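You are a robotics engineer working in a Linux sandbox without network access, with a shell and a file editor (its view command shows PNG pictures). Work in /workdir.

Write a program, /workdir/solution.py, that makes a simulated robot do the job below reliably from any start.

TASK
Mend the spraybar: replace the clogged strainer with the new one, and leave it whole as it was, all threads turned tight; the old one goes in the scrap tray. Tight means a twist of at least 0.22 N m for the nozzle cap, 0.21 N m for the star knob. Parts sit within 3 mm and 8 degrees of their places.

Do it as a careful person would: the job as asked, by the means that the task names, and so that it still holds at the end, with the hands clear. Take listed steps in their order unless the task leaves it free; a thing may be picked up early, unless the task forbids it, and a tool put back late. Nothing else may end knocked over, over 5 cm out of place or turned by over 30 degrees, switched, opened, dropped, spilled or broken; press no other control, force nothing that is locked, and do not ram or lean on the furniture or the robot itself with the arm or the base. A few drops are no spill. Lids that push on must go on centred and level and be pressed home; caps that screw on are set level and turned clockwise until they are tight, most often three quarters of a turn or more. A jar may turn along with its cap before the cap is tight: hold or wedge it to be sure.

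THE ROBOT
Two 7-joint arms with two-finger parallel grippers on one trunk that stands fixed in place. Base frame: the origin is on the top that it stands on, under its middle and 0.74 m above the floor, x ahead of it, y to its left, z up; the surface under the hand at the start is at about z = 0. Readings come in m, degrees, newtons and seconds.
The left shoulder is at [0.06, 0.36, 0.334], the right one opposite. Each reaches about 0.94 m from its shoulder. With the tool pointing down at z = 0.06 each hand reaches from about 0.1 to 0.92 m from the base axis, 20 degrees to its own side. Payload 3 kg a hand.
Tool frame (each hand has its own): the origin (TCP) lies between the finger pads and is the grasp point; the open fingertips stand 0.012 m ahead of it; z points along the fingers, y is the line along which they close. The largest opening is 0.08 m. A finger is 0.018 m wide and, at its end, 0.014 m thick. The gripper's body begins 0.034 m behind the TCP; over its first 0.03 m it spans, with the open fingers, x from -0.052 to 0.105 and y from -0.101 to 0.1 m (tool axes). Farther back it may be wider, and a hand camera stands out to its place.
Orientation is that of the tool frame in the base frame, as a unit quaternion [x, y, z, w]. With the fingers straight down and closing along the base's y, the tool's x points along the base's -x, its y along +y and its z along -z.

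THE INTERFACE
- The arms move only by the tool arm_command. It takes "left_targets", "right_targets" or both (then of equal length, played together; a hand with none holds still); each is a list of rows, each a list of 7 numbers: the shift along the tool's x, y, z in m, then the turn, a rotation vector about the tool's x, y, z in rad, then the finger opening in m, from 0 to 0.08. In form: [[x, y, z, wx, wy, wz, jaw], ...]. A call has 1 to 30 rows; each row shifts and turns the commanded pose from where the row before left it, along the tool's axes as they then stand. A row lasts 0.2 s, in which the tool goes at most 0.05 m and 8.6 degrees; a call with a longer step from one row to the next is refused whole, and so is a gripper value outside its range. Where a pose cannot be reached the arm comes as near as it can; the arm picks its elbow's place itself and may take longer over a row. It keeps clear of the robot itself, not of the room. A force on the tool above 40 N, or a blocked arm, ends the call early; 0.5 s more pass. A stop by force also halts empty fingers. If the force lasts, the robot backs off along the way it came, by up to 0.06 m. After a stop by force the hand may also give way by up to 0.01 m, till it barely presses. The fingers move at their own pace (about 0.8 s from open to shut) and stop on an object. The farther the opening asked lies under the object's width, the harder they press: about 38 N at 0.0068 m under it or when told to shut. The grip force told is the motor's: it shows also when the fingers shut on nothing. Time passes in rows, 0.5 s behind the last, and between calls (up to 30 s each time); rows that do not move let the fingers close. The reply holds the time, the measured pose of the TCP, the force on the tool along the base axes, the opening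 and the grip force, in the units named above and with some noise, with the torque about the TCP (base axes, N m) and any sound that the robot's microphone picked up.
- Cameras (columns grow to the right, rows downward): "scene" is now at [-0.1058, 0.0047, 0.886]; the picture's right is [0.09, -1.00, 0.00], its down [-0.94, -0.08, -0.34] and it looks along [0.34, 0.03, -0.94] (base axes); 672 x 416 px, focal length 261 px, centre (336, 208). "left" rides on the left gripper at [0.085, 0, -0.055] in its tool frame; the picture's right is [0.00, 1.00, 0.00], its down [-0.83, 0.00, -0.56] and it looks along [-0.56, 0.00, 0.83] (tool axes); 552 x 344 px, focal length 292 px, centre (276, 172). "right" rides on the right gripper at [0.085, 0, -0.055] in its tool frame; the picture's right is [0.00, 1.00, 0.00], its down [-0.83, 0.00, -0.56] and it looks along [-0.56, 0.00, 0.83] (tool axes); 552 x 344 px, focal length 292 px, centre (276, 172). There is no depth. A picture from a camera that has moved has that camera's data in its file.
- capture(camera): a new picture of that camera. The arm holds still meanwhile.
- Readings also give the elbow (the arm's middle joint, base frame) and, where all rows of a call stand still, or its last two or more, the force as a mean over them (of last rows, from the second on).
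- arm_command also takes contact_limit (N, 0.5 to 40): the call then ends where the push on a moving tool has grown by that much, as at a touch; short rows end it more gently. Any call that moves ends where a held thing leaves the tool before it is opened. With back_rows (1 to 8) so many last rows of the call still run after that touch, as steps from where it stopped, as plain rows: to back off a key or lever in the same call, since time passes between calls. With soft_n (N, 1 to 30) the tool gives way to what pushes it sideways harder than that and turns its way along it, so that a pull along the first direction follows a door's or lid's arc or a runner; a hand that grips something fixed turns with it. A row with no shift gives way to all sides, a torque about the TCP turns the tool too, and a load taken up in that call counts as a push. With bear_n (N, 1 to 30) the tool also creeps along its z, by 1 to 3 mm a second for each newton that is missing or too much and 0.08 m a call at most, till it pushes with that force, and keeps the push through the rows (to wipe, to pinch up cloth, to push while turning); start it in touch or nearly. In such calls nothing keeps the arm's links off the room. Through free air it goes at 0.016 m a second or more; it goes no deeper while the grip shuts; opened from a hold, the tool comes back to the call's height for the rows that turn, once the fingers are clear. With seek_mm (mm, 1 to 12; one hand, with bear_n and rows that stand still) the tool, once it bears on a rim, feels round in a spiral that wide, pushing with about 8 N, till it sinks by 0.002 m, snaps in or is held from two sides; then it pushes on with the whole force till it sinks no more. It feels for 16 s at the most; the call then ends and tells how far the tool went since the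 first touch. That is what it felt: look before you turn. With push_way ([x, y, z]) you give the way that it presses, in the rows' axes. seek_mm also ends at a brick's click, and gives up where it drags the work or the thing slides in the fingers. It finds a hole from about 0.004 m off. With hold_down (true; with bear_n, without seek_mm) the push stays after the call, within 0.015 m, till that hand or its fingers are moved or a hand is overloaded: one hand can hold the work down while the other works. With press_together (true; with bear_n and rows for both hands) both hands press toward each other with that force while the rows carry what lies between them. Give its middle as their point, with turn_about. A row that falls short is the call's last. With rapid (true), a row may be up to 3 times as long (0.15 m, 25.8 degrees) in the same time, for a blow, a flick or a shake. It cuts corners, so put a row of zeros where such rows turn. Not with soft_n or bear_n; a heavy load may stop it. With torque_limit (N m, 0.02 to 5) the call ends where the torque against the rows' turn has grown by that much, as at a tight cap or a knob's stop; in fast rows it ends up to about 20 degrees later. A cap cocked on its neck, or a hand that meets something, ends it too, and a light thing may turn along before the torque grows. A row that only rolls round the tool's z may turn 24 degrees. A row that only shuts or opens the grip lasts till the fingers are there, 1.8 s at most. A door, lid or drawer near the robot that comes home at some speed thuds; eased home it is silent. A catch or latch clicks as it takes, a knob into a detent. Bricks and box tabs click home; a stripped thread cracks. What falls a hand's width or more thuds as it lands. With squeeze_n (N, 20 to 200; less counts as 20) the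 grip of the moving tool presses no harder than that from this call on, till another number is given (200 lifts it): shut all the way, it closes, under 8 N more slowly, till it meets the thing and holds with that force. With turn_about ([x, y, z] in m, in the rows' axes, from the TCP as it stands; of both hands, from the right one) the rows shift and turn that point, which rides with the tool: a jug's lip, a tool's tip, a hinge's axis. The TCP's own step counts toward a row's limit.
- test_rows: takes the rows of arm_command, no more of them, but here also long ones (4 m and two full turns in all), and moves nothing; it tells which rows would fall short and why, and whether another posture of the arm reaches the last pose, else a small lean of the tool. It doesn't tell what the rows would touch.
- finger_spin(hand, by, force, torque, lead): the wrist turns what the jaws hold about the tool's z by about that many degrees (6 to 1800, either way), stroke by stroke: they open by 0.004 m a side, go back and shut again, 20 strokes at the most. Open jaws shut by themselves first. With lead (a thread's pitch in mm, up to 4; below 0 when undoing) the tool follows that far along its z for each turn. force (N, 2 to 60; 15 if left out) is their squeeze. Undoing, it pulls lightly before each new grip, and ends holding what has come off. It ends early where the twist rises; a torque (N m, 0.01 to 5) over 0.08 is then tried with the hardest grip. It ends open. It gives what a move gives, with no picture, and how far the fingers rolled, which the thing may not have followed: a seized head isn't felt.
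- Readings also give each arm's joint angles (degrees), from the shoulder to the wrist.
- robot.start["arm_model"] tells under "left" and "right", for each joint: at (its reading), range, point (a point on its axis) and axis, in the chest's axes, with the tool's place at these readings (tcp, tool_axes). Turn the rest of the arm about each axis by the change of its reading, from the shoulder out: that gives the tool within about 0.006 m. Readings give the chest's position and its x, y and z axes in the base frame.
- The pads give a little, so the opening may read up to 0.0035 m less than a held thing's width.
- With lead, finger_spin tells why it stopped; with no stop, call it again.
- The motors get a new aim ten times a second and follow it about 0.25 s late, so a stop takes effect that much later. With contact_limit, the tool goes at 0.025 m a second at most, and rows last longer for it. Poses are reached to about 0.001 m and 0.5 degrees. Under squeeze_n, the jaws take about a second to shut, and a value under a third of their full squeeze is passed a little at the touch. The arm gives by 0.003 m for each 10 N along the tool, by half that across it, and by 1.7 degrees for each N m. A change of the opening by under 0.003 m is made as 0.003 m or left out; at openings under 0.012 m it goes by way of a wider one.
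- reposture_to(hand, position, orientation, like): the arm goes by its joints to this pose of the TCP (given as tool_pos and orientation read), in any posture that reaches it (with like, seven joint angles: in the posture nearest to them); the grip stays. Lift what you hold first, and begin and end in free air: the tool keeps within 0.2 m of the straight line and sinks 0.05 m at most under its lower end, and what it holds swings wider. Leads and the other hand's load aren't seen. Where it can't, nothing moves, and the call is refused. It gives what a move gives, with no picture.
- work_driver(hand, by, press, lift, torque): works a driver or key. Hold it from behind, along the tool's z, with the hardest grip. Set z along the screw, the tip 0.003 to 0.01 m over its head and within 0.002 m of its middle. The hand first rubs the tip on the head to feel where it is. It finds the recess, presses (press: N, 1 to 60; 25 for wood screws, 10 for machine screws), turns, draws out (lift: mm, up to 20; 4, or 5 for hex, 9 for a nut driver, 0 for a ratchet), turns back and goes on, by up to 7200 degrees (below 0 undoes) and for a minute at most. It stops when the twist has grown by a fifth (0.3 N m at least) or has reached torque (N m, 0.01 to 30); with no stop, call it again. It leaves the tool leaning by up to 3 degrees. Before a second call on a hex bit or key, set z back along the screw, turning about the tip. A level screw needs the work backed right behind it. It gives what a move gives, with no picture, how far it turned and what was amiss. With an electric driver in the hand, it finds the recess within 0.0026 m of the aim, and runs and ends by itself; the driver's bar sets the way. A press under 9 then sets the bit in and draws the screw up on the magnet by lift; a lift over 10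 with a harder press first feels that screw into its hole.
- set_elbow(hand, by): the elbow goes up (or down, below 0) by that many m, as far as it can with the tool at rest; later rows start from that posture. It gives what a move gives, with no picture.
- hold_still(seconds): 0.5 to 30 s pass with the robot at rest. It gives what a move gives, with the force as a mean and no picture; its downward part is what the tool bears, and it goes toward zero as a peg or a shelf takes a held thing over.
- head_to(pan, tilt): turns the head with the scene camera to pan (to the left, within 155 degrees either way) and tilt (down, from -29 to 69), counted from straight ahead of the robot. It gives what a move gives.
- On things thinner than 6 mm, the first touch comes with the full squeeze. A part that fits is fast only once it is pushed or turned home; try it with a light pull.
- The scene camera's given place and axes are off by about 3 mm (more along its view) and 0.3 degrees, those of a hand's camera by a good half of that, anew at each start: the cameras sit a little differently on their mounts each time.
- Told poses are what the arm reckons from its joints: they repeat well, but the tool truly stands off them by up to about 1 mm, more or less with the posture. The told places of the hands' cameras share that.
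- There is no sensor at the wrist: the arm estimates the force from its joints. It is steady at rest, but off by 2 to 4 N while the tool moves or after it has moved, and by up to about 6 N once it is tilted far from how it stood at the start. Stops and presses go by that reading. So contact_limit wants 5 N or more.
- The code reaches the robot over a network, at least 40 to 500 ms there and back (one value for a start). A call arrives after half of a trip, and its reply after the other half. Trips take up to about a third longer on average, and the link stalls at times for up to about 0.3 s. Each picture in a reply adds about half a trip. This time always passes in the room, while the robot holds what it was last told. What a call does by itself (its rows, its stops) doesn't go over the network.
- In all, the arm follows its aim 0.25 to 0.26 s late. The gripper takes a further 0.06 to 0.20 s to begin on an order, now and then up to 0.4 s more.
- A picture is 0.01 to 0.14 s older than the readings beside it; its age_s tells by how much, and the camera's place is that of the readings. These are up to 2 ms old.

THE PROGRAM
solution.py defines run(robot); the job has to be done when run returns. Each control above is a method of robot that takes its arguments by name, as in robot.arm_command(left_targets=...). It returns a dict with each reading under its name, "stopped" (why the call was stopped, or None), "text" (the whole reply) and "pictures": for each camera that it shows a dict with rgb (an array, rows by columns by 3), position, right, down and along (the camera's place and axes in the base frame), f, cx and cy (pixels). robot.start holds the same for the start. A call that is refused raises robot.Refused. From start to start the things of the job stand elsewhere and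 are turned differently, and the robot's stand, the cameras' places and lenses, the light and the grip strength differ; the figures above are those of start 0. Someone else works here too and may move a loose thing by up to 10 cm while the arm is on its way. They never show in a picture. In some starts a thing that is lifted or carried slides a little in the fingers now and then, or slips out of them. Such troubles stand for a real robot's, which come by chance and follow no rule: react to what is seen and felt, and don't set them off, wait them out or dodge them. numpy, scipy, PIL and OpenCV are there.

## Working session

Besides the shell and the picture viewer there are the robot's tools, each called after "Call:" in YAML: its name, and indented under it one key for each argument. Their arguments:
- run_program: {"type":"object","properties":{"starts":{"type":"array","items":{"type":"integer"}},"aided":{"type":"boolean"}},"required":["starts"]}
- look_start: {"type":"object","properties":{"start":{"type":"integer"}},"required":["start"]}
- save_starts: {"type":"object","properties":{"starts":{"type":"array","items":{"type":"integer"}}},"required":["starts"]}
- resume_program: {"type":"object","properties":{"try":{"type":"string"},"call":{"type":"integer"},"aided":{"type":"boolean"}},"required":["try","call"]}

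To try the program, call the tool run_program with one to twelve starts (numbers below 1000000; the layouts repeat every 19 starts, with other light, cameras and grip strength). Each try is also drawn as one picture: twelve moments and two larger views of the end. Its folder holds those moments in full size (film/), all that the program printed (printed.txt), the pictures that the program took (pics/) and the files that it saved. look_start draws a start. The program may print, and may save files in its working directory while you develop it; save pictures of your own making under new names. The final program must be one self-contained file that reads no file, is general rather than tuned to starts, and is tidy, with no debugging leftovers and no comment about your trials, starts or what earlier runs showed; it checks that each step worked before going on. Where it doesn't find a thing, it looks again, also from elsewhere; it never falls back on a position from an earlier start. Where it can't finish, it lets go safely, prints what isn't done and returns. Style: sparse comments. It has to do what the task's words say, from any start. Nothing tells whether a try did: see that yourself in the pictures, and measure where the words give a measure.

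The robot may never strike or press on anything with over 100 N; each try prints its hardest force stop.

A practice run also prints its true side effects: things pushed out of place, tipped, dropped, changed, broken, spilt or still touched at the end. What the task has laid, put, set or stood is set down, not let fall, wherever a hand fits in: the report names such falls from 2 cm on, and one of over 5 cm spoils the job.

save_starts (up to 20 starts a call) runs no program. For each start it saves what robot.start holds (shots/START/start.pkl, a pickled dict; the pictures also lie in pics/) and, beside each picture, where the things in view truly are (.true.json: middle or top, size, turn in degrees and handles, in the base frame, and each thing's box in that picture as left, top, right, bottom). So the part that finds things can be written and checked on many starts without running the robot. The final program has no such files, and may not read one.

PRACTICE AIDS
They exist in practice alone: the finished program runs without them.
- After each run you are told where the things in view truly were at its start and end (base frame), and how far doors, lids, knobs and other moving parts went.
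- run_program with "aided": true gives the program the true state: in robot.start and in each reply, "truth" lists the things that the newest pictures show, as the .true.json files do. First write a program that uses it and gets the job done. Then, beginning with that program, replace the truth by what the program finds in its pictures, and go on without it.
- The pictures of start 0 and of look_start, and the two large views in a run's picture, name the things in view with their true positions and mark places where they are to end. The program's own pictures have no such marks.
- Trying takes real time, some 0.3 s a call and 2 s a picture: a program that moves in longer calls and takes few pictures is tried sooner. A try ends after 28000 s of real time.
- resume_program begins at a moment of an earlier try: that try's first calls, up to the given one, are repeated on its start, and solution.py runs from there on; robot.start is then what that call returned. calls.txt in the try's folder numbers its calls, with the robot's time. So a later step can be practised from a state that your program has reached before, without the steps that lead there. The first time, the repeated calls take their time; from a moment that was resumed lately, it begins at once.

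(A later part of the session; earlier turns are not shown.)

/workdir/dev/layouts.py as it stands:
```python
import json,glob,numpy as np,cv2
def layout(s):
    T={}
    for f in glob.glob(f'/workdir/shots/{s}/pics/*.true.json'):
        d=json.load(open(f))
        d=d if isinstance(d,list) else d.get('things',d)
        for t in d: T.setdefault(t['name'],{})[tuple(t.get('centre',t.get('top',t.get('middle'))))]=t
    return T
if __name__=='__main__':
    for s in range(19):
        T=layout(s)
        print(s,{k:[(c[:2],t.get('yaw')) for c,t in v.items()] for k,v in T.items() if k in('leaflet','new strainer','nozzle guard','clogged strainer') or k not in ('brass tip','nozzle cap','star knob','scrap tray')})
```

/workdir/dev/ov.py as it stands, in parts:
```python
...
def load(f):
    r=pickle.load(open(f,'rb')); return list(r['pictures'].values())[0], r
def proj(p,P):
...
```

```bash
cd /workdir && cat dev/find.py dev/log.py dev/fake.py
```

```text
DIRECTIONS = circle(1.0)[:, :2]
BLEED = -0.2


def fit_outline(view, patch, part, pose_of, start, spread):
    """Fits the pose's parameters so that the part's outline matches the patch; gives them and the misfit."""
    reach = patch @ DIRECTIONS.T
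    usable = view.inside(patch[reach.argmax(0)])
    if usable.sum() < 12:
        return np.array(start), np.inf

    def misses(x):
        foot, axes = pose_of(x)
        model = (view.project(foot + part.outline @ axes.T) @ DIRECTIONS.T).max(0)
        return np.r_[(model + BLEED - reach.max(0))[usable], (x - start) / spread]

    fit = least_squares(misses, start, loss='soft_l1', f_scale=0.7, x_scale=spread, max_nfev=30)
    size = np.ptp(reach, axis=0).mean()
    return fit.x, np.abs(fit.fun[:-len(start)]).mean() / (0.6 + 0.02 * size)


def resting_poses(kind):
    """(Slope of the axis, height of the foot, headings to try) for each way that it can rest."""
    ways = [(90, 0.0, (0, 60, 120) if kind.length else (0,))]
    if kind.lying:
        ways.append((*kind.lying, range(0, 360, 60)))
    return ways


def find_resting(view, part, near=None, within=np.inf, others=()):
    """(Misfit, foot, axes) of the patch that looks most like the part on the bench."""
    best = np.inf, None, None
    taken = [(view.project(point), view.f * radius / np.linalg.norm(point - view.at)) for point, radius in others]
    span_of = np.linalg.norm(np.ptp(part.outline, axis=0))
    mask = view.mask(part.kind.colour)
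    for patch in view.blobs(mask):
        centre = (patch.min(0) + patch.max(0)) / 2
        place = view.on_level(centre, part.outline[:, 2].mean())
        size = np.linalg.norm(np.ptp(patch, axis=0)) * ((place - view.at) @ view.axes[:, 2]) / view.f
        if not 0.5 < size / span_of < 1.6 or (near is not None and apart(place, near) > within):
            continue
        if any(np.linalg.norm(centre - pixel) < radius for pixel, radius in taken):
            continue
        for slope, z, headings in resting_poses(part.kind):
            def pose_of(x):
                axes = about_z(x[2]) @ about_y(90 - slope)
                return np.array([x[0], x[1], z]) - axes[:, 2] * [1, 1, 0] * part.outline[:, 2].mean(), axes
            for start in headings:
                x, misfit = fit_outline(view, patch, part, pose_of, [*place[:2], start], [0.1, 0.1, 400.0])
                if slope != 90:
                    foot, axes = pose_of(x)
                    end = view.lookup(mask.view(np.uint8), view.project(foot + circle(0.003, 0.0015, 6) @ axes.T))
                    misfit += 0.15 if end.any() else 0.6
                if misfit < best[0]:
                    best = misfit, *pose_of(x)
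    return best


def patch_at(view, part, foot, axes, margin):
    """The largest patch of the part's colour within the margin round where it should show."""
    pixels = view.project(foot + part.outline @ axes.T)
    grow = view.f * margin / ((foot - view.at) @ view.axes[:, 2])
    window = np.zeros(view.hue.shape, np.uint8)
    corners = (pixels[:, None] + grow * DIRECTIONS).reshape(-1, 2).clip(-2000, 2000)
    cv2.fillConvexPoly(window, cv2.convexHull(corners.astype(np.int32)), 1)
    return max(view.blobs(view.mask(part.kind.colour) & (window > 0)), key=len, default=None)


def find_level(view, part, foot, margin=0.008):
    """The foot of an upright part near the given one and at its height, and the misfit."""
    patch = patch_at(view, part, foot, np.eye(3), margin)
    if patch is None:
        return foot, np.inf
    x, misfit = fit_outline(view, patch, part, lambda x: (foot + [*x, 0], np.eye(3)), [0.0, 0.0], [0.1, 0.1])
    return foot + [*x, 0], misfit


def slid(p, R, foot, axes, x):
    """The pose of a held part after it slid along the tool's x and z and swung about its y by x."""
    x = np.asarray(x)
    swing = R @ about_y(x[..., 2]) @ R.T
    pivot = p + 0.005 * R[:, 2]
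    return pivot + swing @ (foot - pivot) + x[..., :1] * R[:, 0] + x[..., 1:2] * R[:, 2], swing @ axes


def find_bar(view):
    """(Count of brass spots that fit, middle, heading) for the row of knobs and tips."""
    spots = [view.on_level(p.mean(0), 0.104) for p in view.blobs(view.mask('gold'), 8) if len(p) < 70]
    marks = np.sort(np.r_[STUDS, NOZZLES])
    best = 0, None, None
    for a, b in permutations(spots, 2):
        along = unit(b - a)
        for first, second in combinations(marks, 2):
            if along[1] > 0 and second - first > 0.2 and abs(apart(a, b) - second + first) < 0.012:
                middle = (a + b) / 2 - along * (first + second) / 2
                miss = apart((middle + np.outer(marks, along))[:, None], np.array(spots)).min(1)
                count = np.maximum(0, 1 - (miss / 0.012) ** 2).sum()
                if count > best[0]:
                    best = count, middle * [1, 1, 0], heading(along)
    return best


def edge_match(view, feet, axes, edges, gap, signed=True, lowest_row=np.inf):
    """For each pose, the summed step in whiteness across the edges (point, outward) that are in view."""
    points, outside = (feet[:, None] + e @ axes.transpose(0, 2, 1) for e in (edges[0], edges[0] + 0.001 * edges[1]))
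    pixels = view.project(points)
    across = view.project(outside) - pixels
    across *= gap / (np.linalg.norm(across, axis=-1, keepdims=True) + 1e-9)
    inner, outer = (view.lookup(view.white, pixels + way * across) for way in (-1, 1))
    step = (inner - outer) / (inner + outer + 0.05)
    seen = view.inside(pixels, gap) & ((pixels[..., 1] < lowest_row) | (np.abs(pixels[..., 0] - view.centre[0]) < 70))
    step = np.tanh(step / 0.1) if signed else np.tanh(np.abs(step) / 0.06)
    return (step * seen).sum(1), seen.sum(1)


def climb(score, start, steps, reach, rounds):
    """Searches a grid of parameters for the best score, then ever finer ones round the best."""
    best, steps = np.array(start, float), np.array(steps, float)
    for level in range(rounds):
        grid = best + lattice(*[np.arange(-n, n + 1) for n in (reach if level == 0 else (2, 2, 2))]) * steps / 2 ** level
        scores = np.concatenate([score(chunk, level) for chunk in np.array_split(grid, len(grid) // 1500 + 1)])
        best = grid[scores.argmax()]
    return best, scores.max()


def line_edge(a, b, outward, count):
    return np.linspace(a, b, count), np.tile(np.array(outward, float), (count, 1))


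def joined(edges):
    return tuple(np.vstack(column) for column in zip(*edges))


LEAFLET_SLOPE = np.array([0.0, -0.134, 0.265])
LEAFLET_EDGES = joined([line_edge((-0.205, 0, 0), (0.205, 0, 0), (0, 1, 0), 24)] + [
    line_edge((x, 0, 0), 0.45 * LEAFLET_SLOPE + (x, 0, 0), (np.sign(x), 0, 0), 9) for x in (-0.21, 0.21)])
GUARD_EDGES = joined(
    [line_edge((-0.2, y, 0.013), (0.2, y, 0.013), (0, np.sign(y), 0), 40) for y in (-0.025, 0.025)]
    + [line_edge((x, -0.02, 0.013), (x, 0.02, 0.013), (np.sign(x), 0, 0), 10) for x in (-0.206, 0.206)]
    + [(circle(r, 0.013, 20) + (x, 0, 0), -circle(1.0, 0, 20)) for xs, r in ((NOZZLES, 0.009), (STUDS, 0.0065)) for x in xs])


def flat_poses(x):
    return x * [1, 1, 0], about_z(x[:, 2])


def find_leaflet(views, middle, axes):
    """Pose of the standing leaflet's lower edge behind the bar, or None."""
    def score(x, level):
        return sum(edge_match(view, *flat_poses(x), LEAFLET_EDGES, max(1.5, 6 / 2 ** level), lowest_row=240)[0]
                   for view in views)
    start = middle - 0.2 * axes[:, 1]
    x, match = climb(score, [*start[:2], heading(axes[:, 0])], [0.016, 0.016, 4.0], (11, 16, 9), 4)
    return (x * [1, 1, 0], about_z(x[2])) if match > 20 else None


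def find_guard(view, foot, axes, within):
    """(Share of its edges that show, foot, axes) of the guard on the bench."""
    scale = np.linalg.norm(foot - view.at) / view.f
    step = max(within / 14, 1.5 * scale)

    def score(x, level):
        total, count = edge_match(view, *flat_poses(x), GUARD_EDGES, max(1.5, 0.8 * step / scale / 2 ** level), lowest_row=240)
        return total / (count + 20)
    reach = int(within / step) + 1
    x, match = climb(score, [*foot[:2], heading(axes[:, 0])], [step, step, np.degrees(step / 0.15)], (reach,) * 3, 5)
    return match, x * [1, 1, 0], about_z(x[2])


import pickle, sys, time, traceback
np.set_printoptions(precision=4, suppress=True, linewidth=250)
_LOG = open('log.txt', 'w')
_print = print
def print(*a, **kw):
    _print(*a, **kw)
    if 'file' not in kw: _log('PRINT', *a)
_S = dict(n=0, job=None, calls=0)
_TRUE = {'right knob': 'star knob', 'left knob': 'star knob', 'guard': 'nozzle guard', 'cap': 'nozzle cap', 'tip': 'brass tip',
         'clogged strainer': 'clogged strainer', 'new strainer': 'new strainer', 'tray': 'scrap tray', 'block': 'strainer block'}
def _log(*a):
    print('[%d %4.0f]' % (_S['calls'], max(arm.reply['t'] for arm in _S['job'].arms)), *a, file=_LOG, flush=True)
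def _truth(part, middle):
    c = [t for t in _S.get('truth') or [] if t['name'] == _TRUE[part.name] and 'centre' in t]
    return min(c, key=lambda t: np.linalg.norm(t['centre'] - middle), default=None)
def _cmp(part, foot, axes, R=np.eye(3)):
    m = foot + axes[:, 2] * part.half[2]; t = _truth(part, m)
    return '' if t is None else 'true-belief %s tilt %s/%.0f yaw %s/%.0f' % ((R.T @ (t['centre'] - m) * 1e3).round(1), t['tilt'], np.degrees(np.arccos(min(1, axes[2, 2]))), t['yaw'], heading(-axes[:, 0]))
class _Robot:
    def __init__(self, robot): self._r = robot; self.start = robot.start; self.Refused = robot.Refused
    def __getattr__(self, name):
        def call(**kw):
            r = getattr(self._r, name)(**kw); _S['calls'] += 1
            if name == 'capture':
                job = _S['job']; arm = job.arms[kw['camera'] == 'left']; _S['truth'] = r.get('truth')
                why = sys._getframe(2).f_code.co_name
                r['state'] = dict(p=arm.p, R=arm.R, opening=arm.opening, gain=arm.gain, mount=arm.mount, held=job.held and job.held.name, hold=job.hold,
                                  parts={q.name: (q.foot, q.axes, q.mounted, q.seat) for q in job.room.parts})
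                pickle.dump(r, open('s%03d_%s.pkl' % (_S['calls'], why), 'wb'))
            elif name == 'test_rows':
                if 'fall short' in r['text']: _log('   ? test', r['text'][r['text'].find('('):][:110])
            else:
                if name == 'finger_spin': _log('   spin', kw, 'q7 %.0f -> %.0f' % (_S['job'].arm.q[6], r[kw['hand'] + '_joint angles'][6]), 'z %.4f -> %.4f' % (_S['job'].arm.p[2], r[kw['hand'] + '_tool_pos'][2]))
                odd = [l[:150] for l in r['text'].split('\n') if not l.startswith(('t:', 'left_', 'right_', 'chest', 'head pan', 'left joints', 'right joints', 'stops so far', 'hardest press', 'strokes'))]
                if odd: _log('   !', sys._getframe(2).f_code.co_name, sys._getframe(3).f_code.co_name, odd)
            return r
        return call
def _wrap(name, after):
    inner = getattr(Job, name)
    def outer(self, *a, **kw):
        out = inner(self, *a, **kw); after(self, out, *a, **kw); return out
    outer.__name__ = name
    setattr(Job, name, outer)
def _pose(arm): return '%s %s yaw %.0f tilt %.0f q %s' % (arm.name[0], arm.p.round(3), heading([arm.R[1, 1], -arm.R[0, 1]]), np.degrees(np.arcsin(arm.R[2, 0])), arm.q.round().astype(int))
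_wrap('spot', lambda s, out, part, views, within=0: _log('spot', part.name, out, *((part.foot.round(3), _cmp(part, part.foot, part.axes) if len(views) == 1 else '') if out else ())))
_wrap('look_at_hold', lambda s, out, **kw: s.held and _log('hold', s.held.name, _pose(s.arm), 'op %.4f' % s.arm.opening, _cmp(s.held, *s.held_pose(), s.arm.R), 'fit', *[(np.array(x[0]) * [1e3, 1e3, 1]).round(1).tolist() + [round(float(x[1]), 2)] for x in [getattr(s, 'slide', ([0, 0, 0], 0))]], out or ''))
_wrap('calibrate', lambda s, out, knob: _log('calibrated', s.arm.mount is not None and (s.arm.mount[:3] * 1e3).round(1), knob.seat))
_wrap('seat', lambda s, out, part: _log('seated', part.name, 'foot z %.4f' % s.held_pose()[0][2], 'F', s.arm.force))
_wrap('fit', lambda s, out, part: _log('FITTED', part.name, _cmp(part, part.seat, part.axes)))
_run = run
def run(robot):
    init = Job.__init__
    def keep(self, r): _S['job'] = self; init(self, r)
    Job.__init__ = keep
    t = time.process_time()
    try: _run(_Robot(robot))
    except Exception as e: traceback.print_exc(file=_LOG); print('CRASH', repr(e))
    _log('cpu %.0f s' % (time.process_time() - t))
"""Kinematic dry run of the planner on the true layouts."""
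import sys,pickle,time; sys.path.insert(0,'/workdir/dev')
from lib import *
import lib
from layouts import layout
np.set_printoptions(precision=3,suppress=True,linewidth=200)
EXTRA={9:(.317,.233),13:(.35,.382),18:(.153,.489)}
LY=0
class Fake:
    class Refused(Exception): pass
    def __init__(s,n):
        s.start=pickle.load(open(f'/workdir/shots/{n}/start.pkl','rb')); s.state=dict(s.start); s.state['text']=''; s.state['stopped']=None
        s.ch={k:Chain(s.start,k) for k in('left','right')}; s.trace=[]; s.rows=0
    def put(s,h,p,R,q):
        s.state[h+'_tool_pos']=p; s.state[h+'_orientation']=Rotation.from_matrix(R).as_quat(); s.state[h+'_joint angles']=q
    def arm_command(s,**kw):
        h='left' if 'left_targets' in kw else 'right'; rows=kw[h+'_targets']
        p=np.array(s.state[h+'_tool_pos']); R=Rotation.from_quat(s.state[h+'_orientation']).as_matrix(); P=[];RR=[]
        for r in rows:
            assert np.linalg.norm(r[:3])<=.05 and np.linalg.norm(r[3:6])<=np.radians(8.6)
            p=p+R@r[:3]; R=R@turn(r[3:6]); P.append(p); RR.append(R); s.trace.append((h,p,s.job.held and s.job.held.name)); s.rows+=1
        q,ok=s.ch[h].inverse(np.array(P),np.array(RR),margin=1)
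        if not ok.all(): print('     (fake: IK fails at',np.array(P)[~ok][0],')')
        s.put(h,p,R,q[-1]); jaw=rows[-1][6]
        s.state[h+'_opening']=jaw if jaw>0 else s.width; s.state['text']=''
        return dict(s.state)
    def test_rows(s,**kw): return dict(text='ok')
    def reposture_to(s,hand,position,orientation,like):
        s.put(hand,np.array(position),Rotation.from_quat(orientation).as_matrix(),np.array(like)); return dict(s.state)
    def finger_spin(s,hand,by,**kw):
        r=dict(s.state); r['text']='come off torque asked'; s.width=.032
        if by<0:
            r[hand+'_opening']=.032; r[hand+'_finger_force']=28; s.state[hand+'_tool_pos']=r[hand+'_tool_pos']=np.array(r[hand+'_tool_pos'])+[0,0,.009]
        return r
def pose(arm): return '%s %s y%.0f t%.0f q%s'%(arm.name[0],arm.p.round(3),heading([arm.R[1,1],-arm.R[0,1]]),np.degrees(np.arcsin(arm.R[2,0])),arm.q.round().astype(int))
class Dry(Job):
    verbose=True
    def survey(s):
        T=s.T; b=np.array(list(T['nozzle guard'])[0])*[1,1,0]; s.set_bar(b,about_z(90))
        s.arm=s.arms[1]; s.arm.posture(READY_JOINTS); s.arms[0].posture(PARKED_JOINTS)
        L=list(T['leaflet'].values())[0]; A=about_z(L['yaw']+180); s.room.add_leaflet(np.array(L['centre'])*[1,1,0]+.0965*A[:,1],A)
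        s.tray.foot=b+[0,-.335,0]; s.block.foot=b+[-.01,.29,0]
        for t in T.get('strainer block',{}).values(): s.block.foot=np.array(t['centre'])*[1,1,0]; s.block.axes=about_z(t['yaw']+90)
        c=s.strainer or (list(T['new strainer'])[0] if 'new strainer' in T else EXTRA.get(s.n,(b[0]-.07,b[1]+.2)))
        s.new.foot=np.array([c[0],c[1],0])
        if s.n==11 and not s.strainer: s.new.axes=about_z(LY)@about_y(82); s.new.foot=np.array(c)-.017*s.new.axes[:,2]
        s.bare=np.ones(BENCH.shape[:2],bool)
    def spot(s,*a,**k): return True
    def look_at_hold(s,**k): return False
    def calibrate(s,knob): s.arm.mount=np.zeros(6)
    def find_clogged(s): s.view_of(s.bar+[0,0,.05],.3); return .045
    def grips(s,part,*a):
        out=super().grips(part,*a); s.robot.width=out[2]; return out
    def grasped(s,part,*a):
        if s.verbose and (s.verbose>1 or part in(s.new,s.old)): print('   take',part.name,pose(s.arm))
        super().grasped(part,*a)
    def let_go(s):
        if s.verbose and (s.verbose>1 or s.held in(s.new,s.old,s.guard)): print('   put ',s.held.name,pose(s.arm))
        super().let_go()
    def in_place(s,*a,**k): return True
Arm.look=lambda s:None
lib.find_level=lambda v,p,f,m=0:(f,0)
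def dry(n,verbose=1,strainer=None):
    r=Fake(n); j=Dry(r); r.job=j; j.robot=r; j.T=layout(24 if n==5 else n); j.n=n; j.verbose=verbose; j.strainer=strainer; t=time.time()
    print('layout',n)
    try: j.mend()
    except Trouble as e: print('   TROUBLE',e)
    z={}
    for h,p,w in r.trace:
        if w: z[w]=max(z.get(w,0),p[2])
    print('   rows',r.rows,'cpu %.0f'%(time.time()-t),'top',{k[:5]:round(float(v),2) for k,v in z.items()})
    return r,j
if __name__=='__main__':
    for n in sys.argv[2:]: dry(int(n),int(sys.argv[1]))
```

```bash
cd /workdir && ls runs/022_start7 runs/022_start7/film | head -80; cat runs/022_start7/log.txt | cut -c1-260
```

```text
runs/022_start7:
calls.txt
film
film.png
log.txt
pics
printed.txt
s006_survey.pkl
s008_survey.pkl
s013_survey.pkl
s015_survey.pkl
s021_calibrate.pkl
s024_calibrate.pkl
s027_calibrate.pkl
s030_calibrate.pkl
s039_look_at_hold.pkl
s051_look_at_hold.pkl
s055_set_down.pkl
s065_calibrate.pkl
s068_calibrate.pkl
s071_calibrate.pkl
s074_calibrate.pkl
s083_look_at_hold.pkl
s096_look_at_hold.pkl
s100_set_down.pkl
s110_look_at_hold.pkl
s122_look_at_hold.pkl
s126_set_down.pkl
s129_view_of.pkl
s134_unscrew.pkl
s141_look_at_hold.pkl
s153_look_at_hold.pkl
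s157_set_down.pkl
s165_look_at_hold.pkl
s177_look_at_hold.pkl
s181_set_down.pkl
s191_look_at_hold.pkl
s195_look_at_hold.pkl
s199_set_down.pkl
s202_take.pkl
s210_look_at_hold.pkl
s214_look_at_hold.pkl
s222_fit.pkl
s226_take.pkl
s234_look_at_hold.pkl
s238_look_at_hold.pkl
s246_fit.pkl
s249_take.pkl
s257_look_at_hold.pkl
s261_look_at_hold.pkl
s269_tighten.pkl
s272_take.pkl
s280_look_at_hold.pkl
s284_look_at_hold.pkl
s292_fit.pkl
s295_take.pkl
s303_look_at_hold.pkl
s307_look_at_hold.pkl
s317_tighten.pkl
s325_take.pkl
s333_look_at_hold.pkl
s337_look_at_hold.pkl
s347_tighten.pkl
solution.py

runs/022_start7/film:
00_0s.png
01_18s.png
02_34s.png
03_49s.png
04_242s.png
05_286s.png
06_482s.png
07_607s.png
08_714s.png
09_863s.png
10_1060s.png
11_1250s.png
[16   27] spot tray True [ 0.258 -0.235  0.   ] 
[16   27] spot block True [0.252 0.391 0.   ] 
[16   27] spot new strainer True [0.335 0.277 0.   ] 
[30   48] calibrated [-0.4  0.2 -1.9] [ 0.2605 -0.0884  0.096 ]
[36   53]    spin {'hand': 'left', 'by': -1080, 'force': 30, 'torque': 1.0, 'lead': -1.25} q7 -79 -> 108 z 0.1132 -> 0.1165
[36   53]    ! unscrew strip ['fingers rolled: -910.0']
[37  120]    spin {'hand': 'left', 'by': -1080, 'force': 30, 'torque': 1.0, 'lead': -1.25} q7 108 -> 101 z 0.1165 -> 0.1189
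[37  120]    ! unscrew strip ['fingers rolled: -710.0']
[38  182]    spin {'hand': 'left', 'by': -1080, 'force': 30, 'torque': 1.0, 'lead': -1.25} q7 101 -> 101 z 0.1189 -> 0.1256
[38  182]    ! unscrew strip ['fingers rolled: -720.0', 'stopped: it has come off its thread and is still held']
[39  242] hold right knob l [ 0.26  -0.088  0.126] yaw 31 tilt -0 q [ 52  12  14 139  -6  30 101] op 0.0308 true-belief [0.4 0.2 2.6] tilt 2/0 yaw 89.0/-90 fit [0.1, 1.6, -2.3, 0.95] 
[51  247] hold right knob l [ 0.38  -0.12   0.027] yaw 31 tilt -0 q [ 48  36   7 119 -10  27  94] op 0.0308 true-belief [0.4 0.6 2.2] tilt 2/0 yaw 89.0/-90 fit [0.1, 2.0, -2.7, 0.9] 
[52  247]    ! move set_down ["stopped in row 7 (left hand): the force on the tool changed by as much as was asked; the commanded pose now lies on the row's line, as far along as th"]
[55  252] spot right knob True [ 0.38 -0.12  0.  ] true-belief [-1.3 -0.   0. ] tilt 0/0 yaw 89.0/-90
[74  286] calibrated [-0.   1.1 -0.1] [0.2606 0.2879 0.096 ]
[80  291]    spin {'hand': 'right', 'by': -1080, 'force': 30, 'torque': 1.0, 'lead': -1.25} q7 -81 -> -187 z 0.1122 -> 0.1150
[80  291]    ! unscrew strip ['fingers rolled: -840.0']
[81  358]    spin {'hand': 'right', 'by': -1080, 'force': 30, 'torque': 1.0, 'lead': -1.25} q7 -187 -> -196 z 0.1150 -> 0.1170
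[81  358]    ! unscrew strip ['fingers rolled: -730.0']
[82  422]    spin {'hand': 'right', 'by': -1080, 'force': 30, 'torque': 1.0, 'lead': -1.25} q7 -196 -> -197 z 0.1170 -> 0.1242
[82  422]    ! unscrew strip ['fingers rolled: -720.0', 'stopped: it has come off its thread and is still held']
[83  482] hold left knob r [0.26  0.287 0.124] yaw -64 tilt 0 q [  30   53   53   94  -48   58 -197] op 0.0304 true-belief [ 0.8 -0.2  1.2] tilt 1/0 yaw 42.0/-90 fit [0.6, 0.4, -1.6, 0.31] 
[96  495] hold left knob r [0.16  0.16  0.028] yaw -4 tilt 0 q [ 69  31   8 129 -11  21  91] op 0.0304 true-belief [0.7 0.6 1.7] tilt 1/0 yaw 102.0/-30 fit [0.6, 0.6, -2.1, 0.29] 
[97  495]    ! move set_down ["stopped in row 7 (right hand): the force on the tool changed by as much as was asked; the commanded pose now lies on the row's line, as far along as t"]
[100  499] spot left knob True [0.16 0.16 0.  ] true-belief [-0.3 -0.5  0. ] tilt 0/0 yaw 102.0/-30
[110  511] hold guard r [0.26  0.1   0.097] yaw 90 tilt 0 q [ 41  19  24 136 -16  28 -12] op 0.0497 true-belief [-0.3  0.4  0.5] tilt 0/0 yaw -90.0/-90 fit [0.6, 0.6, -2.1, 0.29] 
[122  521] hold guard r [ 0.479 -0.3    0.026] yaw 89 tilt 0 q [  6  21   1 149  -3   9 -79] op 0.0497 true-belief [-0.4  0.1  0.1] tilt 0/0 yaw -90.0/-90 fit [0.6, 0.6, -2.1, 0.29] 
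[126  526] spot guard True [ 0.479 -0.3    0.   ] true-belief [ 0.6 -0.3  0.5] tilt 0/0 yaw -90.0/-90
[129  533] spot new strainer True [0.333 0.275 0.   ] true-belief [0.4 0.5 0. ] tilt 0/0 yaw -50.0/-180
[140  542]    spin {'hand': 'right', 'by': -1080, 'force': 30, 'torque': 1.0, 'lead': -3.0} q7 56 -> -192 z 0.0836 -> 0.0985
[140  542]    ! unscrew strip ['fingers rolled: -1000.0', 'stopped: it has come off its thread and is still held']
[141  607] hold cap r [0.261 0.145 0.098] yaw -65 tilt 0 q [   8   42   60  125  -54   45 -192] op 0.0329 true-belief [ 0.6 -0.3  3. ] tilt 1/0 yaw -170.0/-90 fit [3.3, -2.1, -0.7, 1.11] 
[153  614] hold cap r [0.361 0.14  0.034] yaw -155 tilt 0 q [  21   44   37  116  -45   35 -117] op 0.0329 true-belief [-0.6 -0.5  3. ] tilt 0/0 yaw 100.0/180 fit [2.1, -0.0, 1.0, 0.49] 
[154  614]    ! move set_down ["stopped in row 7 (right hand): the force on the tool changed by as much as was asked; the commanded pose now lies on the row's line, as far along as t"]
[157  618] spot cap True [0.36  0.139 0.   ] true-belief [-0.   1.3  0.5] tilt 0/0 yaw 100.0/180
[165  632] hold tip r [0.261 0.145 0.1  ] yaw -30 tilt 0 q [ 59  22   9 128  -6  30 103] op 0.0123 true-belief [1.4 0.1 0. ] tilt 0/0 yaw -90.0/-90 fit [2.7, -2.2, 0.2, 0.52] 
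[177  637] hold tip r [0.38  0.059 0.034] yaw -30 tilt 0 q [ 47  29   4 130  -6  21  87] op 0.0123 true-belief [0.8 0.4 0.3] tilt 0/0 yaw -90.0/-90 fit [1.2, -0.8, 0.8, 0.38] 
[181  641] spot tip True [0.381 0.06  0.   ] true-belief [-0.7  0.7  0. ] tilt 0/0 yaw -89.0/-90
[191  653] hold clogged strainer r [0.262 0.147 0.09 ] yaw 75 tilt 15 q [ 41  32  28 115 -21  53   8] op 0.0199 true-belief [0.1 0.1 0. ] tilt 0/0 yaw -95.0/-90 fit [2.0, -0.3, -1.8, 0.27] 
[195  659] hold clogged strainer r [ 0.289 -0.213  0.056] yaw 45 tilt 15 q [ 14   3  17 168 -11  24  -3] op 0.0199 true-belief [ 0.8  0.7 -0.2] tilt 1/0 yaw -125.0/-120 fit [16.1, -8.0, -10.1, 1.4] 
[196  659]    ! move set_down ["stopped in row 7 (right hand): the force on the tool changed by as much as was asked; the commanded pose now lies on the row's line, as far along as t"]
[199  663] spot clogged strainer False
[202  670] spot new strainer True [0.335 0.275 0.   ] true-belief [-1.6  0.   0. ] tilt 0/0 yaw -50.0/-180
[210  678] hold new strainer r [0.336 0.276 0.036] yaw -165 tilt -15 q [  34   64   41   78  -29   61 -118] op 0.0199 true-belief [-1.5 -0.2  0.4] tilt 0/0 yaw -50.0/-180 fit [1.3, -0.6, -3.2, 0.28] 
[214  681] hold new strainer r [0.262 0.145 0.119] yaw 180 tilt -15 q [  13   34   52  123  -19   43 -103] op 0.0199 true-belief [-1.2 -0.1  0.8] tilt 0/0 yaw -65.0/165 fit [1.2, -0.6, -3.0, 0.31] 
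[219  684]    ! move seat ["stopped in row 15 (right hand): the force on the tool changed by as much as was asked; the commanded pose now lies on the row's line, as far along as "]
[219  688] seated new strainer foot z 0.0497 F [-0.1  2.4 -0.3]
[222  690] FITTED new strainer true-belief [-2.1 -0.1  0. ] tilt 0/0 yaw -65.0/165
[226  699] spot tip True [0.38 0.06 0.  ] true-belief [-0.5  0.9  0. ] tilt 0/0 yaw -89.0/-90
[234  707] hold tip r [0.38  0.06  0.022] yaw -45 tilt -0 q [ 61  31  -7 129   9  20  91] op 0.0119 true-belief [ 1.  -0.4 -0. ] tilt 0/0 yaw -89.0/-90 fit [0.5, -0.8, 0.8, 0.25] 
[238  714] hold tip r [0.26  0.146 0.112] yaw 135 tilt 0 q [ 39  23  28 128 -19  33 -53] op 0.0123 true-belief [ 0.1 -0.6  0. ] tilt 0/0 yaw 90.0/90 fit [-0.3, 0.2, -0.3, 0.44] 
[243  719] seated tip foot z 0.0780 F [-1.   1.6  3.7]
[246  722] FITTED tip true-belief [-0.1  0.9  0. ] tilt 0/0 yaw 91.0/90
[249  726] spot cap True [0.36  0.139 0.   ] true-belief [-0.3  0.8  0.5] tilt 0/0 yaw 100.0/180
[257  734] hold cap r [0.361 0.139 0.023] yaw -165 tilt -0 q [  28   42   29  116  -37   32 -112] op 0.0333 true-belief [-0.1 -0.9 -0.5] tilt 0/0 yaw 100.0/180 fit [2.2, -3.0, 5.9, 0.6] 
[261  737] hold cap r [0.262 0.146 0.132] yaw -180 tilt -0 q [ 27  23  40 128 -24  37 -96] op 0.0333 true-belief [ 0.5 -0.3 -0.1] tilt 0/0 yaw 86.0/165 fit [12.8, -5.4, -4.0, 1.44] 
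[266  740]    ! move seat ["stopped in row 17 (right hand): the force on the tool changed by as much as was asked; the commanded pose now lies on the row's line, as far along as "]
[266  744] seated cap foot z 0.0683 F [ 0.7  2.6 -0.5]
[267  744]    spin {'hand': 'right', 'by': 1080, 'force': 25, 'torque': 0.4, 'lead': 3.0} q7 -92 -> -24 z 0.0911 -> 0.0831
[267  744]    ! tighten fit ['fingers rolled: 971.0', 'stopped: the twist at the wrist rose to the torque asked for']
[269  820] FITTED cap true-belief [-1.1 -0.1 -0.5] tilt 0/0 yaw -96.0/165
[272  827] spot guard True [ 0.479 -0.3    0.   ] true-belief [ 0.6 -0.3  0.5] tilt 0/0 yaw -90.0/-90
[280  836] hold guard r [ 0.478 -0.3    0.014] yaw 90 tilt -0 q [  0  24   5 148 -14   8 -71] op 0.0497 true-belief [ 0.3 -0.5 -0.5] tilt 0/0 yaw -90.0/-90 fit [12.8, -5.4, -4.0, 1.44] 
[284  844] hold guard r [0.26  0.1   0.127] yaw 90 tilt -0 q [ 20  18  44 137 -23  32  -8] op 0.0497 true-belief [-0.1  0.2 -0.3] tilt 0/0 yaw -90.0/-90 fit [12.8, -5.4, -4.0, 1.44] 
[289  851] seated guard foot z 0.0824 F [-0.3  0.1  2.6]
[292  853] FITTED guard true-belief [-0.6  0.3 -0.5] tilt 0/0 yaw -90.0/-90
[295  858] spot left knob True [0.161 0.16  0.   ] true-belief [-0.7 -0.4  0. ] tilt 0/0 yaw 102.0/-30
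[303  865] hold left knob r [0.161 0.16  0.015] yaw 0 tilt 0 q [ 59  34  17 128 -26  22  97] op 0.0308 true-belief [0.7 0.1 0. ] tilt 0/0 yaw 102.0/-30 fit [0.4, -0.6, -1.4, 0.5] 
[307  869] hold left knob r [0.261 0.288 0.128] yaw 15 tilt 0 q [ 51  40  26  96 -21  49  70] op 0.0308 true-belief [0.5 0.6 0.2] tilt 0/0 yaw 117.0/-15 fit [0.6, -1.0, -1.2, 0.36] 
[312  872]    ! move seat ["stopped in row 5 (right hand): the force on the tool changed by as much as was asked; the commanded pose now lies on the row's line, as far along as t"]
[312  874] seated left knob foot z 0.1030 F [ 0.9  2.2 -2.6]
[313  874]    spin {'hand': 'right', 'by': 1080, 'force': 25, 'torque': 0.4, 'lead': 1.25} q7 70 -> 110 z 0.1183 -> 0.1156
[313  874]    ! tighten fit ['fingers rolled: 950.0']
[314  937]    spin {'hand': 'right', 'by': 1080, 'force': 25, 'torque': 0.4, 'lead': 1.25} q7 110 -> 110 z 0.1156 -> 0.1119
[314  937]    ! tighten fit ['fingers rolled: 900.0']
[315 1002]    spin {'hand': 'right', 'by': 1080, 'force': 25, 'torque': 0.4, 'lead': 1.25} q7 110 -> 23 z 0.1119 -> 0.1103
[315 1002]    ! tighten fit ['fingers rolled: 312.0', 'stopped: the twist at the wrist rose to the torque asked for']
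[317 1040] FITTED left knob true-belief [-0.6  0.1 -0. ] tilt 0/0 yaw 106.0/-15
[325 1060] spot right knob True [ 0.379 -0.12   0.   ] true-belief [-0.3 -0.3  0. ] tilt 0/0 yaw 89.0/-90
[333 1068] hold right knob l [ 0.379 -0.119  0.016] yaw 135 tilt -0 q [  44   37   12  119  -16   25 -158] op 0.0304 true-belief [0.  0.7 0. ] tilt 0/0 yaw 89.0/-90 fit [0.5, -0.3, -1.4, 0.34] 
[337 1072] hold right knob l [ 0.26  -0.089  0.129] yaw 180 tilt -1 q [  53   11   12  139   -4   30 -112] op 0.0304 true-belief [-0.1  0.1  0.1] tilt 1/0 yaw 134.0/-45 fit [1.2, -0.4, -0.7, 0.12] 
[342 1075]    ! move seat ["stopped in row 5 (left hand): the force on the tool changed by as much as was asked; the commanded pose now lies on the row's line, as far along as th"]
[342 1077] seated right knob foot z 0.1034 F [-1.4 -1.4  1.8]
[343 1077]    spin {'hand': 'left', 'by': 1080, 'force': 25, 'torque': 0.4, 'lead': 1.25} q7 -111 -> -201 z 0.1195 -> 0.1156
[343 1077]    ! tighten fit ['fingers rolled: 1020.0']
[344 1143]    spin {'hand': 'left', 'by': 1080, 'force': 25, 'torque': 0.4, 'lead': 1.25} q7 -201 -> -190 z 0.1156 -> 0.1129
[344 1143]    ! tighten fit ['fingers rolled: 890.0']
[345 1208]    spin {'hand': 'left', 'by': 1080, 'force': 25, 'torque': 0.4, 'lead': 1.25} q7 -190 -> -54 z 0.1129 -> 0.1116
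[345 1208]    ! tighten fit ['fingers rolled: 260.0', 'stopped: the twist at the wrist rose to the torque asked for']
[347 1245] FITTED right knob true-belief [-0.5  0.4  0. ] tilt 0/0 yaw 116.0/-45
[350 1250] cpu 18 s
```

View /workdir/start0/pics/000_scene.png

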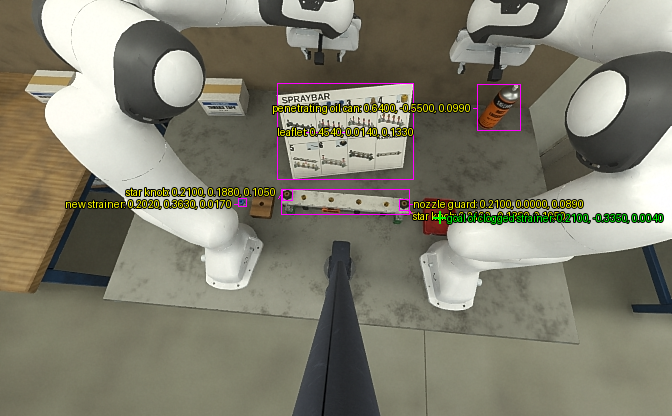

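```bash
cd /workdir && cat dev/mont.py dev/ov.py dev/layouts.py; cat > /tmp/m.py <<'E'
import sys,pickle,glob,numpy as np,cv2
from PIL import Image
# usage: m.py out cols scale pkl...
out,cols,scale=sys.argv[1],int(sys.argv[2]),float(sys.argv[3])
ims=[]
for f in sys.argv[4:]:
    r=pickle.load(open(f,'rb')); pic=list(r['pictures'].values())[0]
    im=np.ascontiguousarray(pic['rgb']); im=cv2.resize(im,None,fx=scale,fy=scale,interpolation=cv2.INTER_AREA if scale<1 else cv2.INTER_CUBIC)
    cv2.putText(im,f.split('/')[-1][:-4],(3,14),0,.45,(255,0,255),1); ims.append(im)
while len(ims)%cols: ims.append(ims[0]*0)
Image.fromarray(np.vstack([np.hstack(ims[i:i+cols]) for i in range(0,len(ims),cols)])).save(out)
E
cd runs/022_start7; python /tmp/m.py /tmp/a.png 3 0.9 s039* s110* s122* s141* s153* s165* s177* s191* s210* s238* s261* s284*
```

```text
import sys
from PIL import Image, ImageDraw
out=sys.argv[1]; cols=int(sys.argv[2]); sc=float(sys.argv[3]); fs=sys.argv[4:]
ims=[Image.open(f).convert('RGB') for f in fs]
w=int(max(i.width for i in ims)*sc); h=int(max(i.height for i in ims)*sc)
M=Image.new('RGB',(w*cols,h*((len(ims)+cols-1)//cols)))
for k,(im,f) in enumerate(zip(ims,fs)):
    im=im.resize((int(im.width*sc),int(im.height*sc)),Image.LANCZOS)
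    ImageDraw.Draw(im).text((3,3),'/'.join(f.split('/')[-3:]),fill=(255,255,0))
    M.paste(im,((k%cols)*w,(k//cols)*h))
M.save(out)
import pickle,numpy as np,cv2
def load(f):
    r=pickle.load(open(f,'rb')); return list(r['pictures'].values())[0], r
def proj(p,P):
    d=np.atleast_2d(P)-p['position']; z=d@p['along']
    return np.stack([p['cx']+p['f']*(d@p['right'])/z,p['cy']+p['f']*(d@p['down'])/z],1)
def canvas(p,sc): return cv2.resize(np.ascontiguousarray(p['rgb'][...,::-1]),None,fx=sc,fy=sc,interpolation=cv2.INTER_CUBIC)
def line(im,p,P,sc,col,closed=False):
    if ((np.array(P)-p['position'])@p['along']).min()<0.02: return
    cv2.polylines(im,[(proj(p,P)*sc*16-8).astype(np.int32)],closed,col,1,cv2.LINE_AA,4)
def box(im,p,lo,hi,sc,col=(0,255,255)):
    for z in (lo[2],hi[2]): line(im,p,[[lo[0],lo[1],z],[hi[0],lo[1],z],[hi[0],hi[1],z],[lo[0],hi[1],z]],sc,col,True)
    for x in (lo[0],hi[0]):
        for y in (lo[1],hi[1]): line(im,p,[[x,y,lo[2]],[x,y,hi[2]]],sc,col)
def ring(im,p,c,r,sc,col=(255,0,255)):
    a=np.linspace(0,2*np.pi,40); line(im,p,np.array(c)+r*np.stack([np.cos(a),np.sin(a),0*a],1),sc,col)
import json,glob,numpy as np,cv2
def layout(s):
    T={}
    for f in glob.glob(f'/workdir/shots/{s}/pics/*.true.json'):
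        d=json.load(open(f))
        d=d if isinstance(d,list) else d.get('things',d)
        for t in d: T.setdefault(t['name'],{})[tuple(t.get('centre',t.get('top',t.get('middle'))))]=t
    return T
if __name__=='__main__':
    for s in range(19):
        T=layout(s)
        print(s,{k:[(c[:2],t.get('yaw')) for c,t in v.items()] for k,v in T.items() if k in('leaflet','new strainer','nozzle guard','clogged strainer') or k not in ('brass tip','nozzle cap','star knob','scrap tray')})
```

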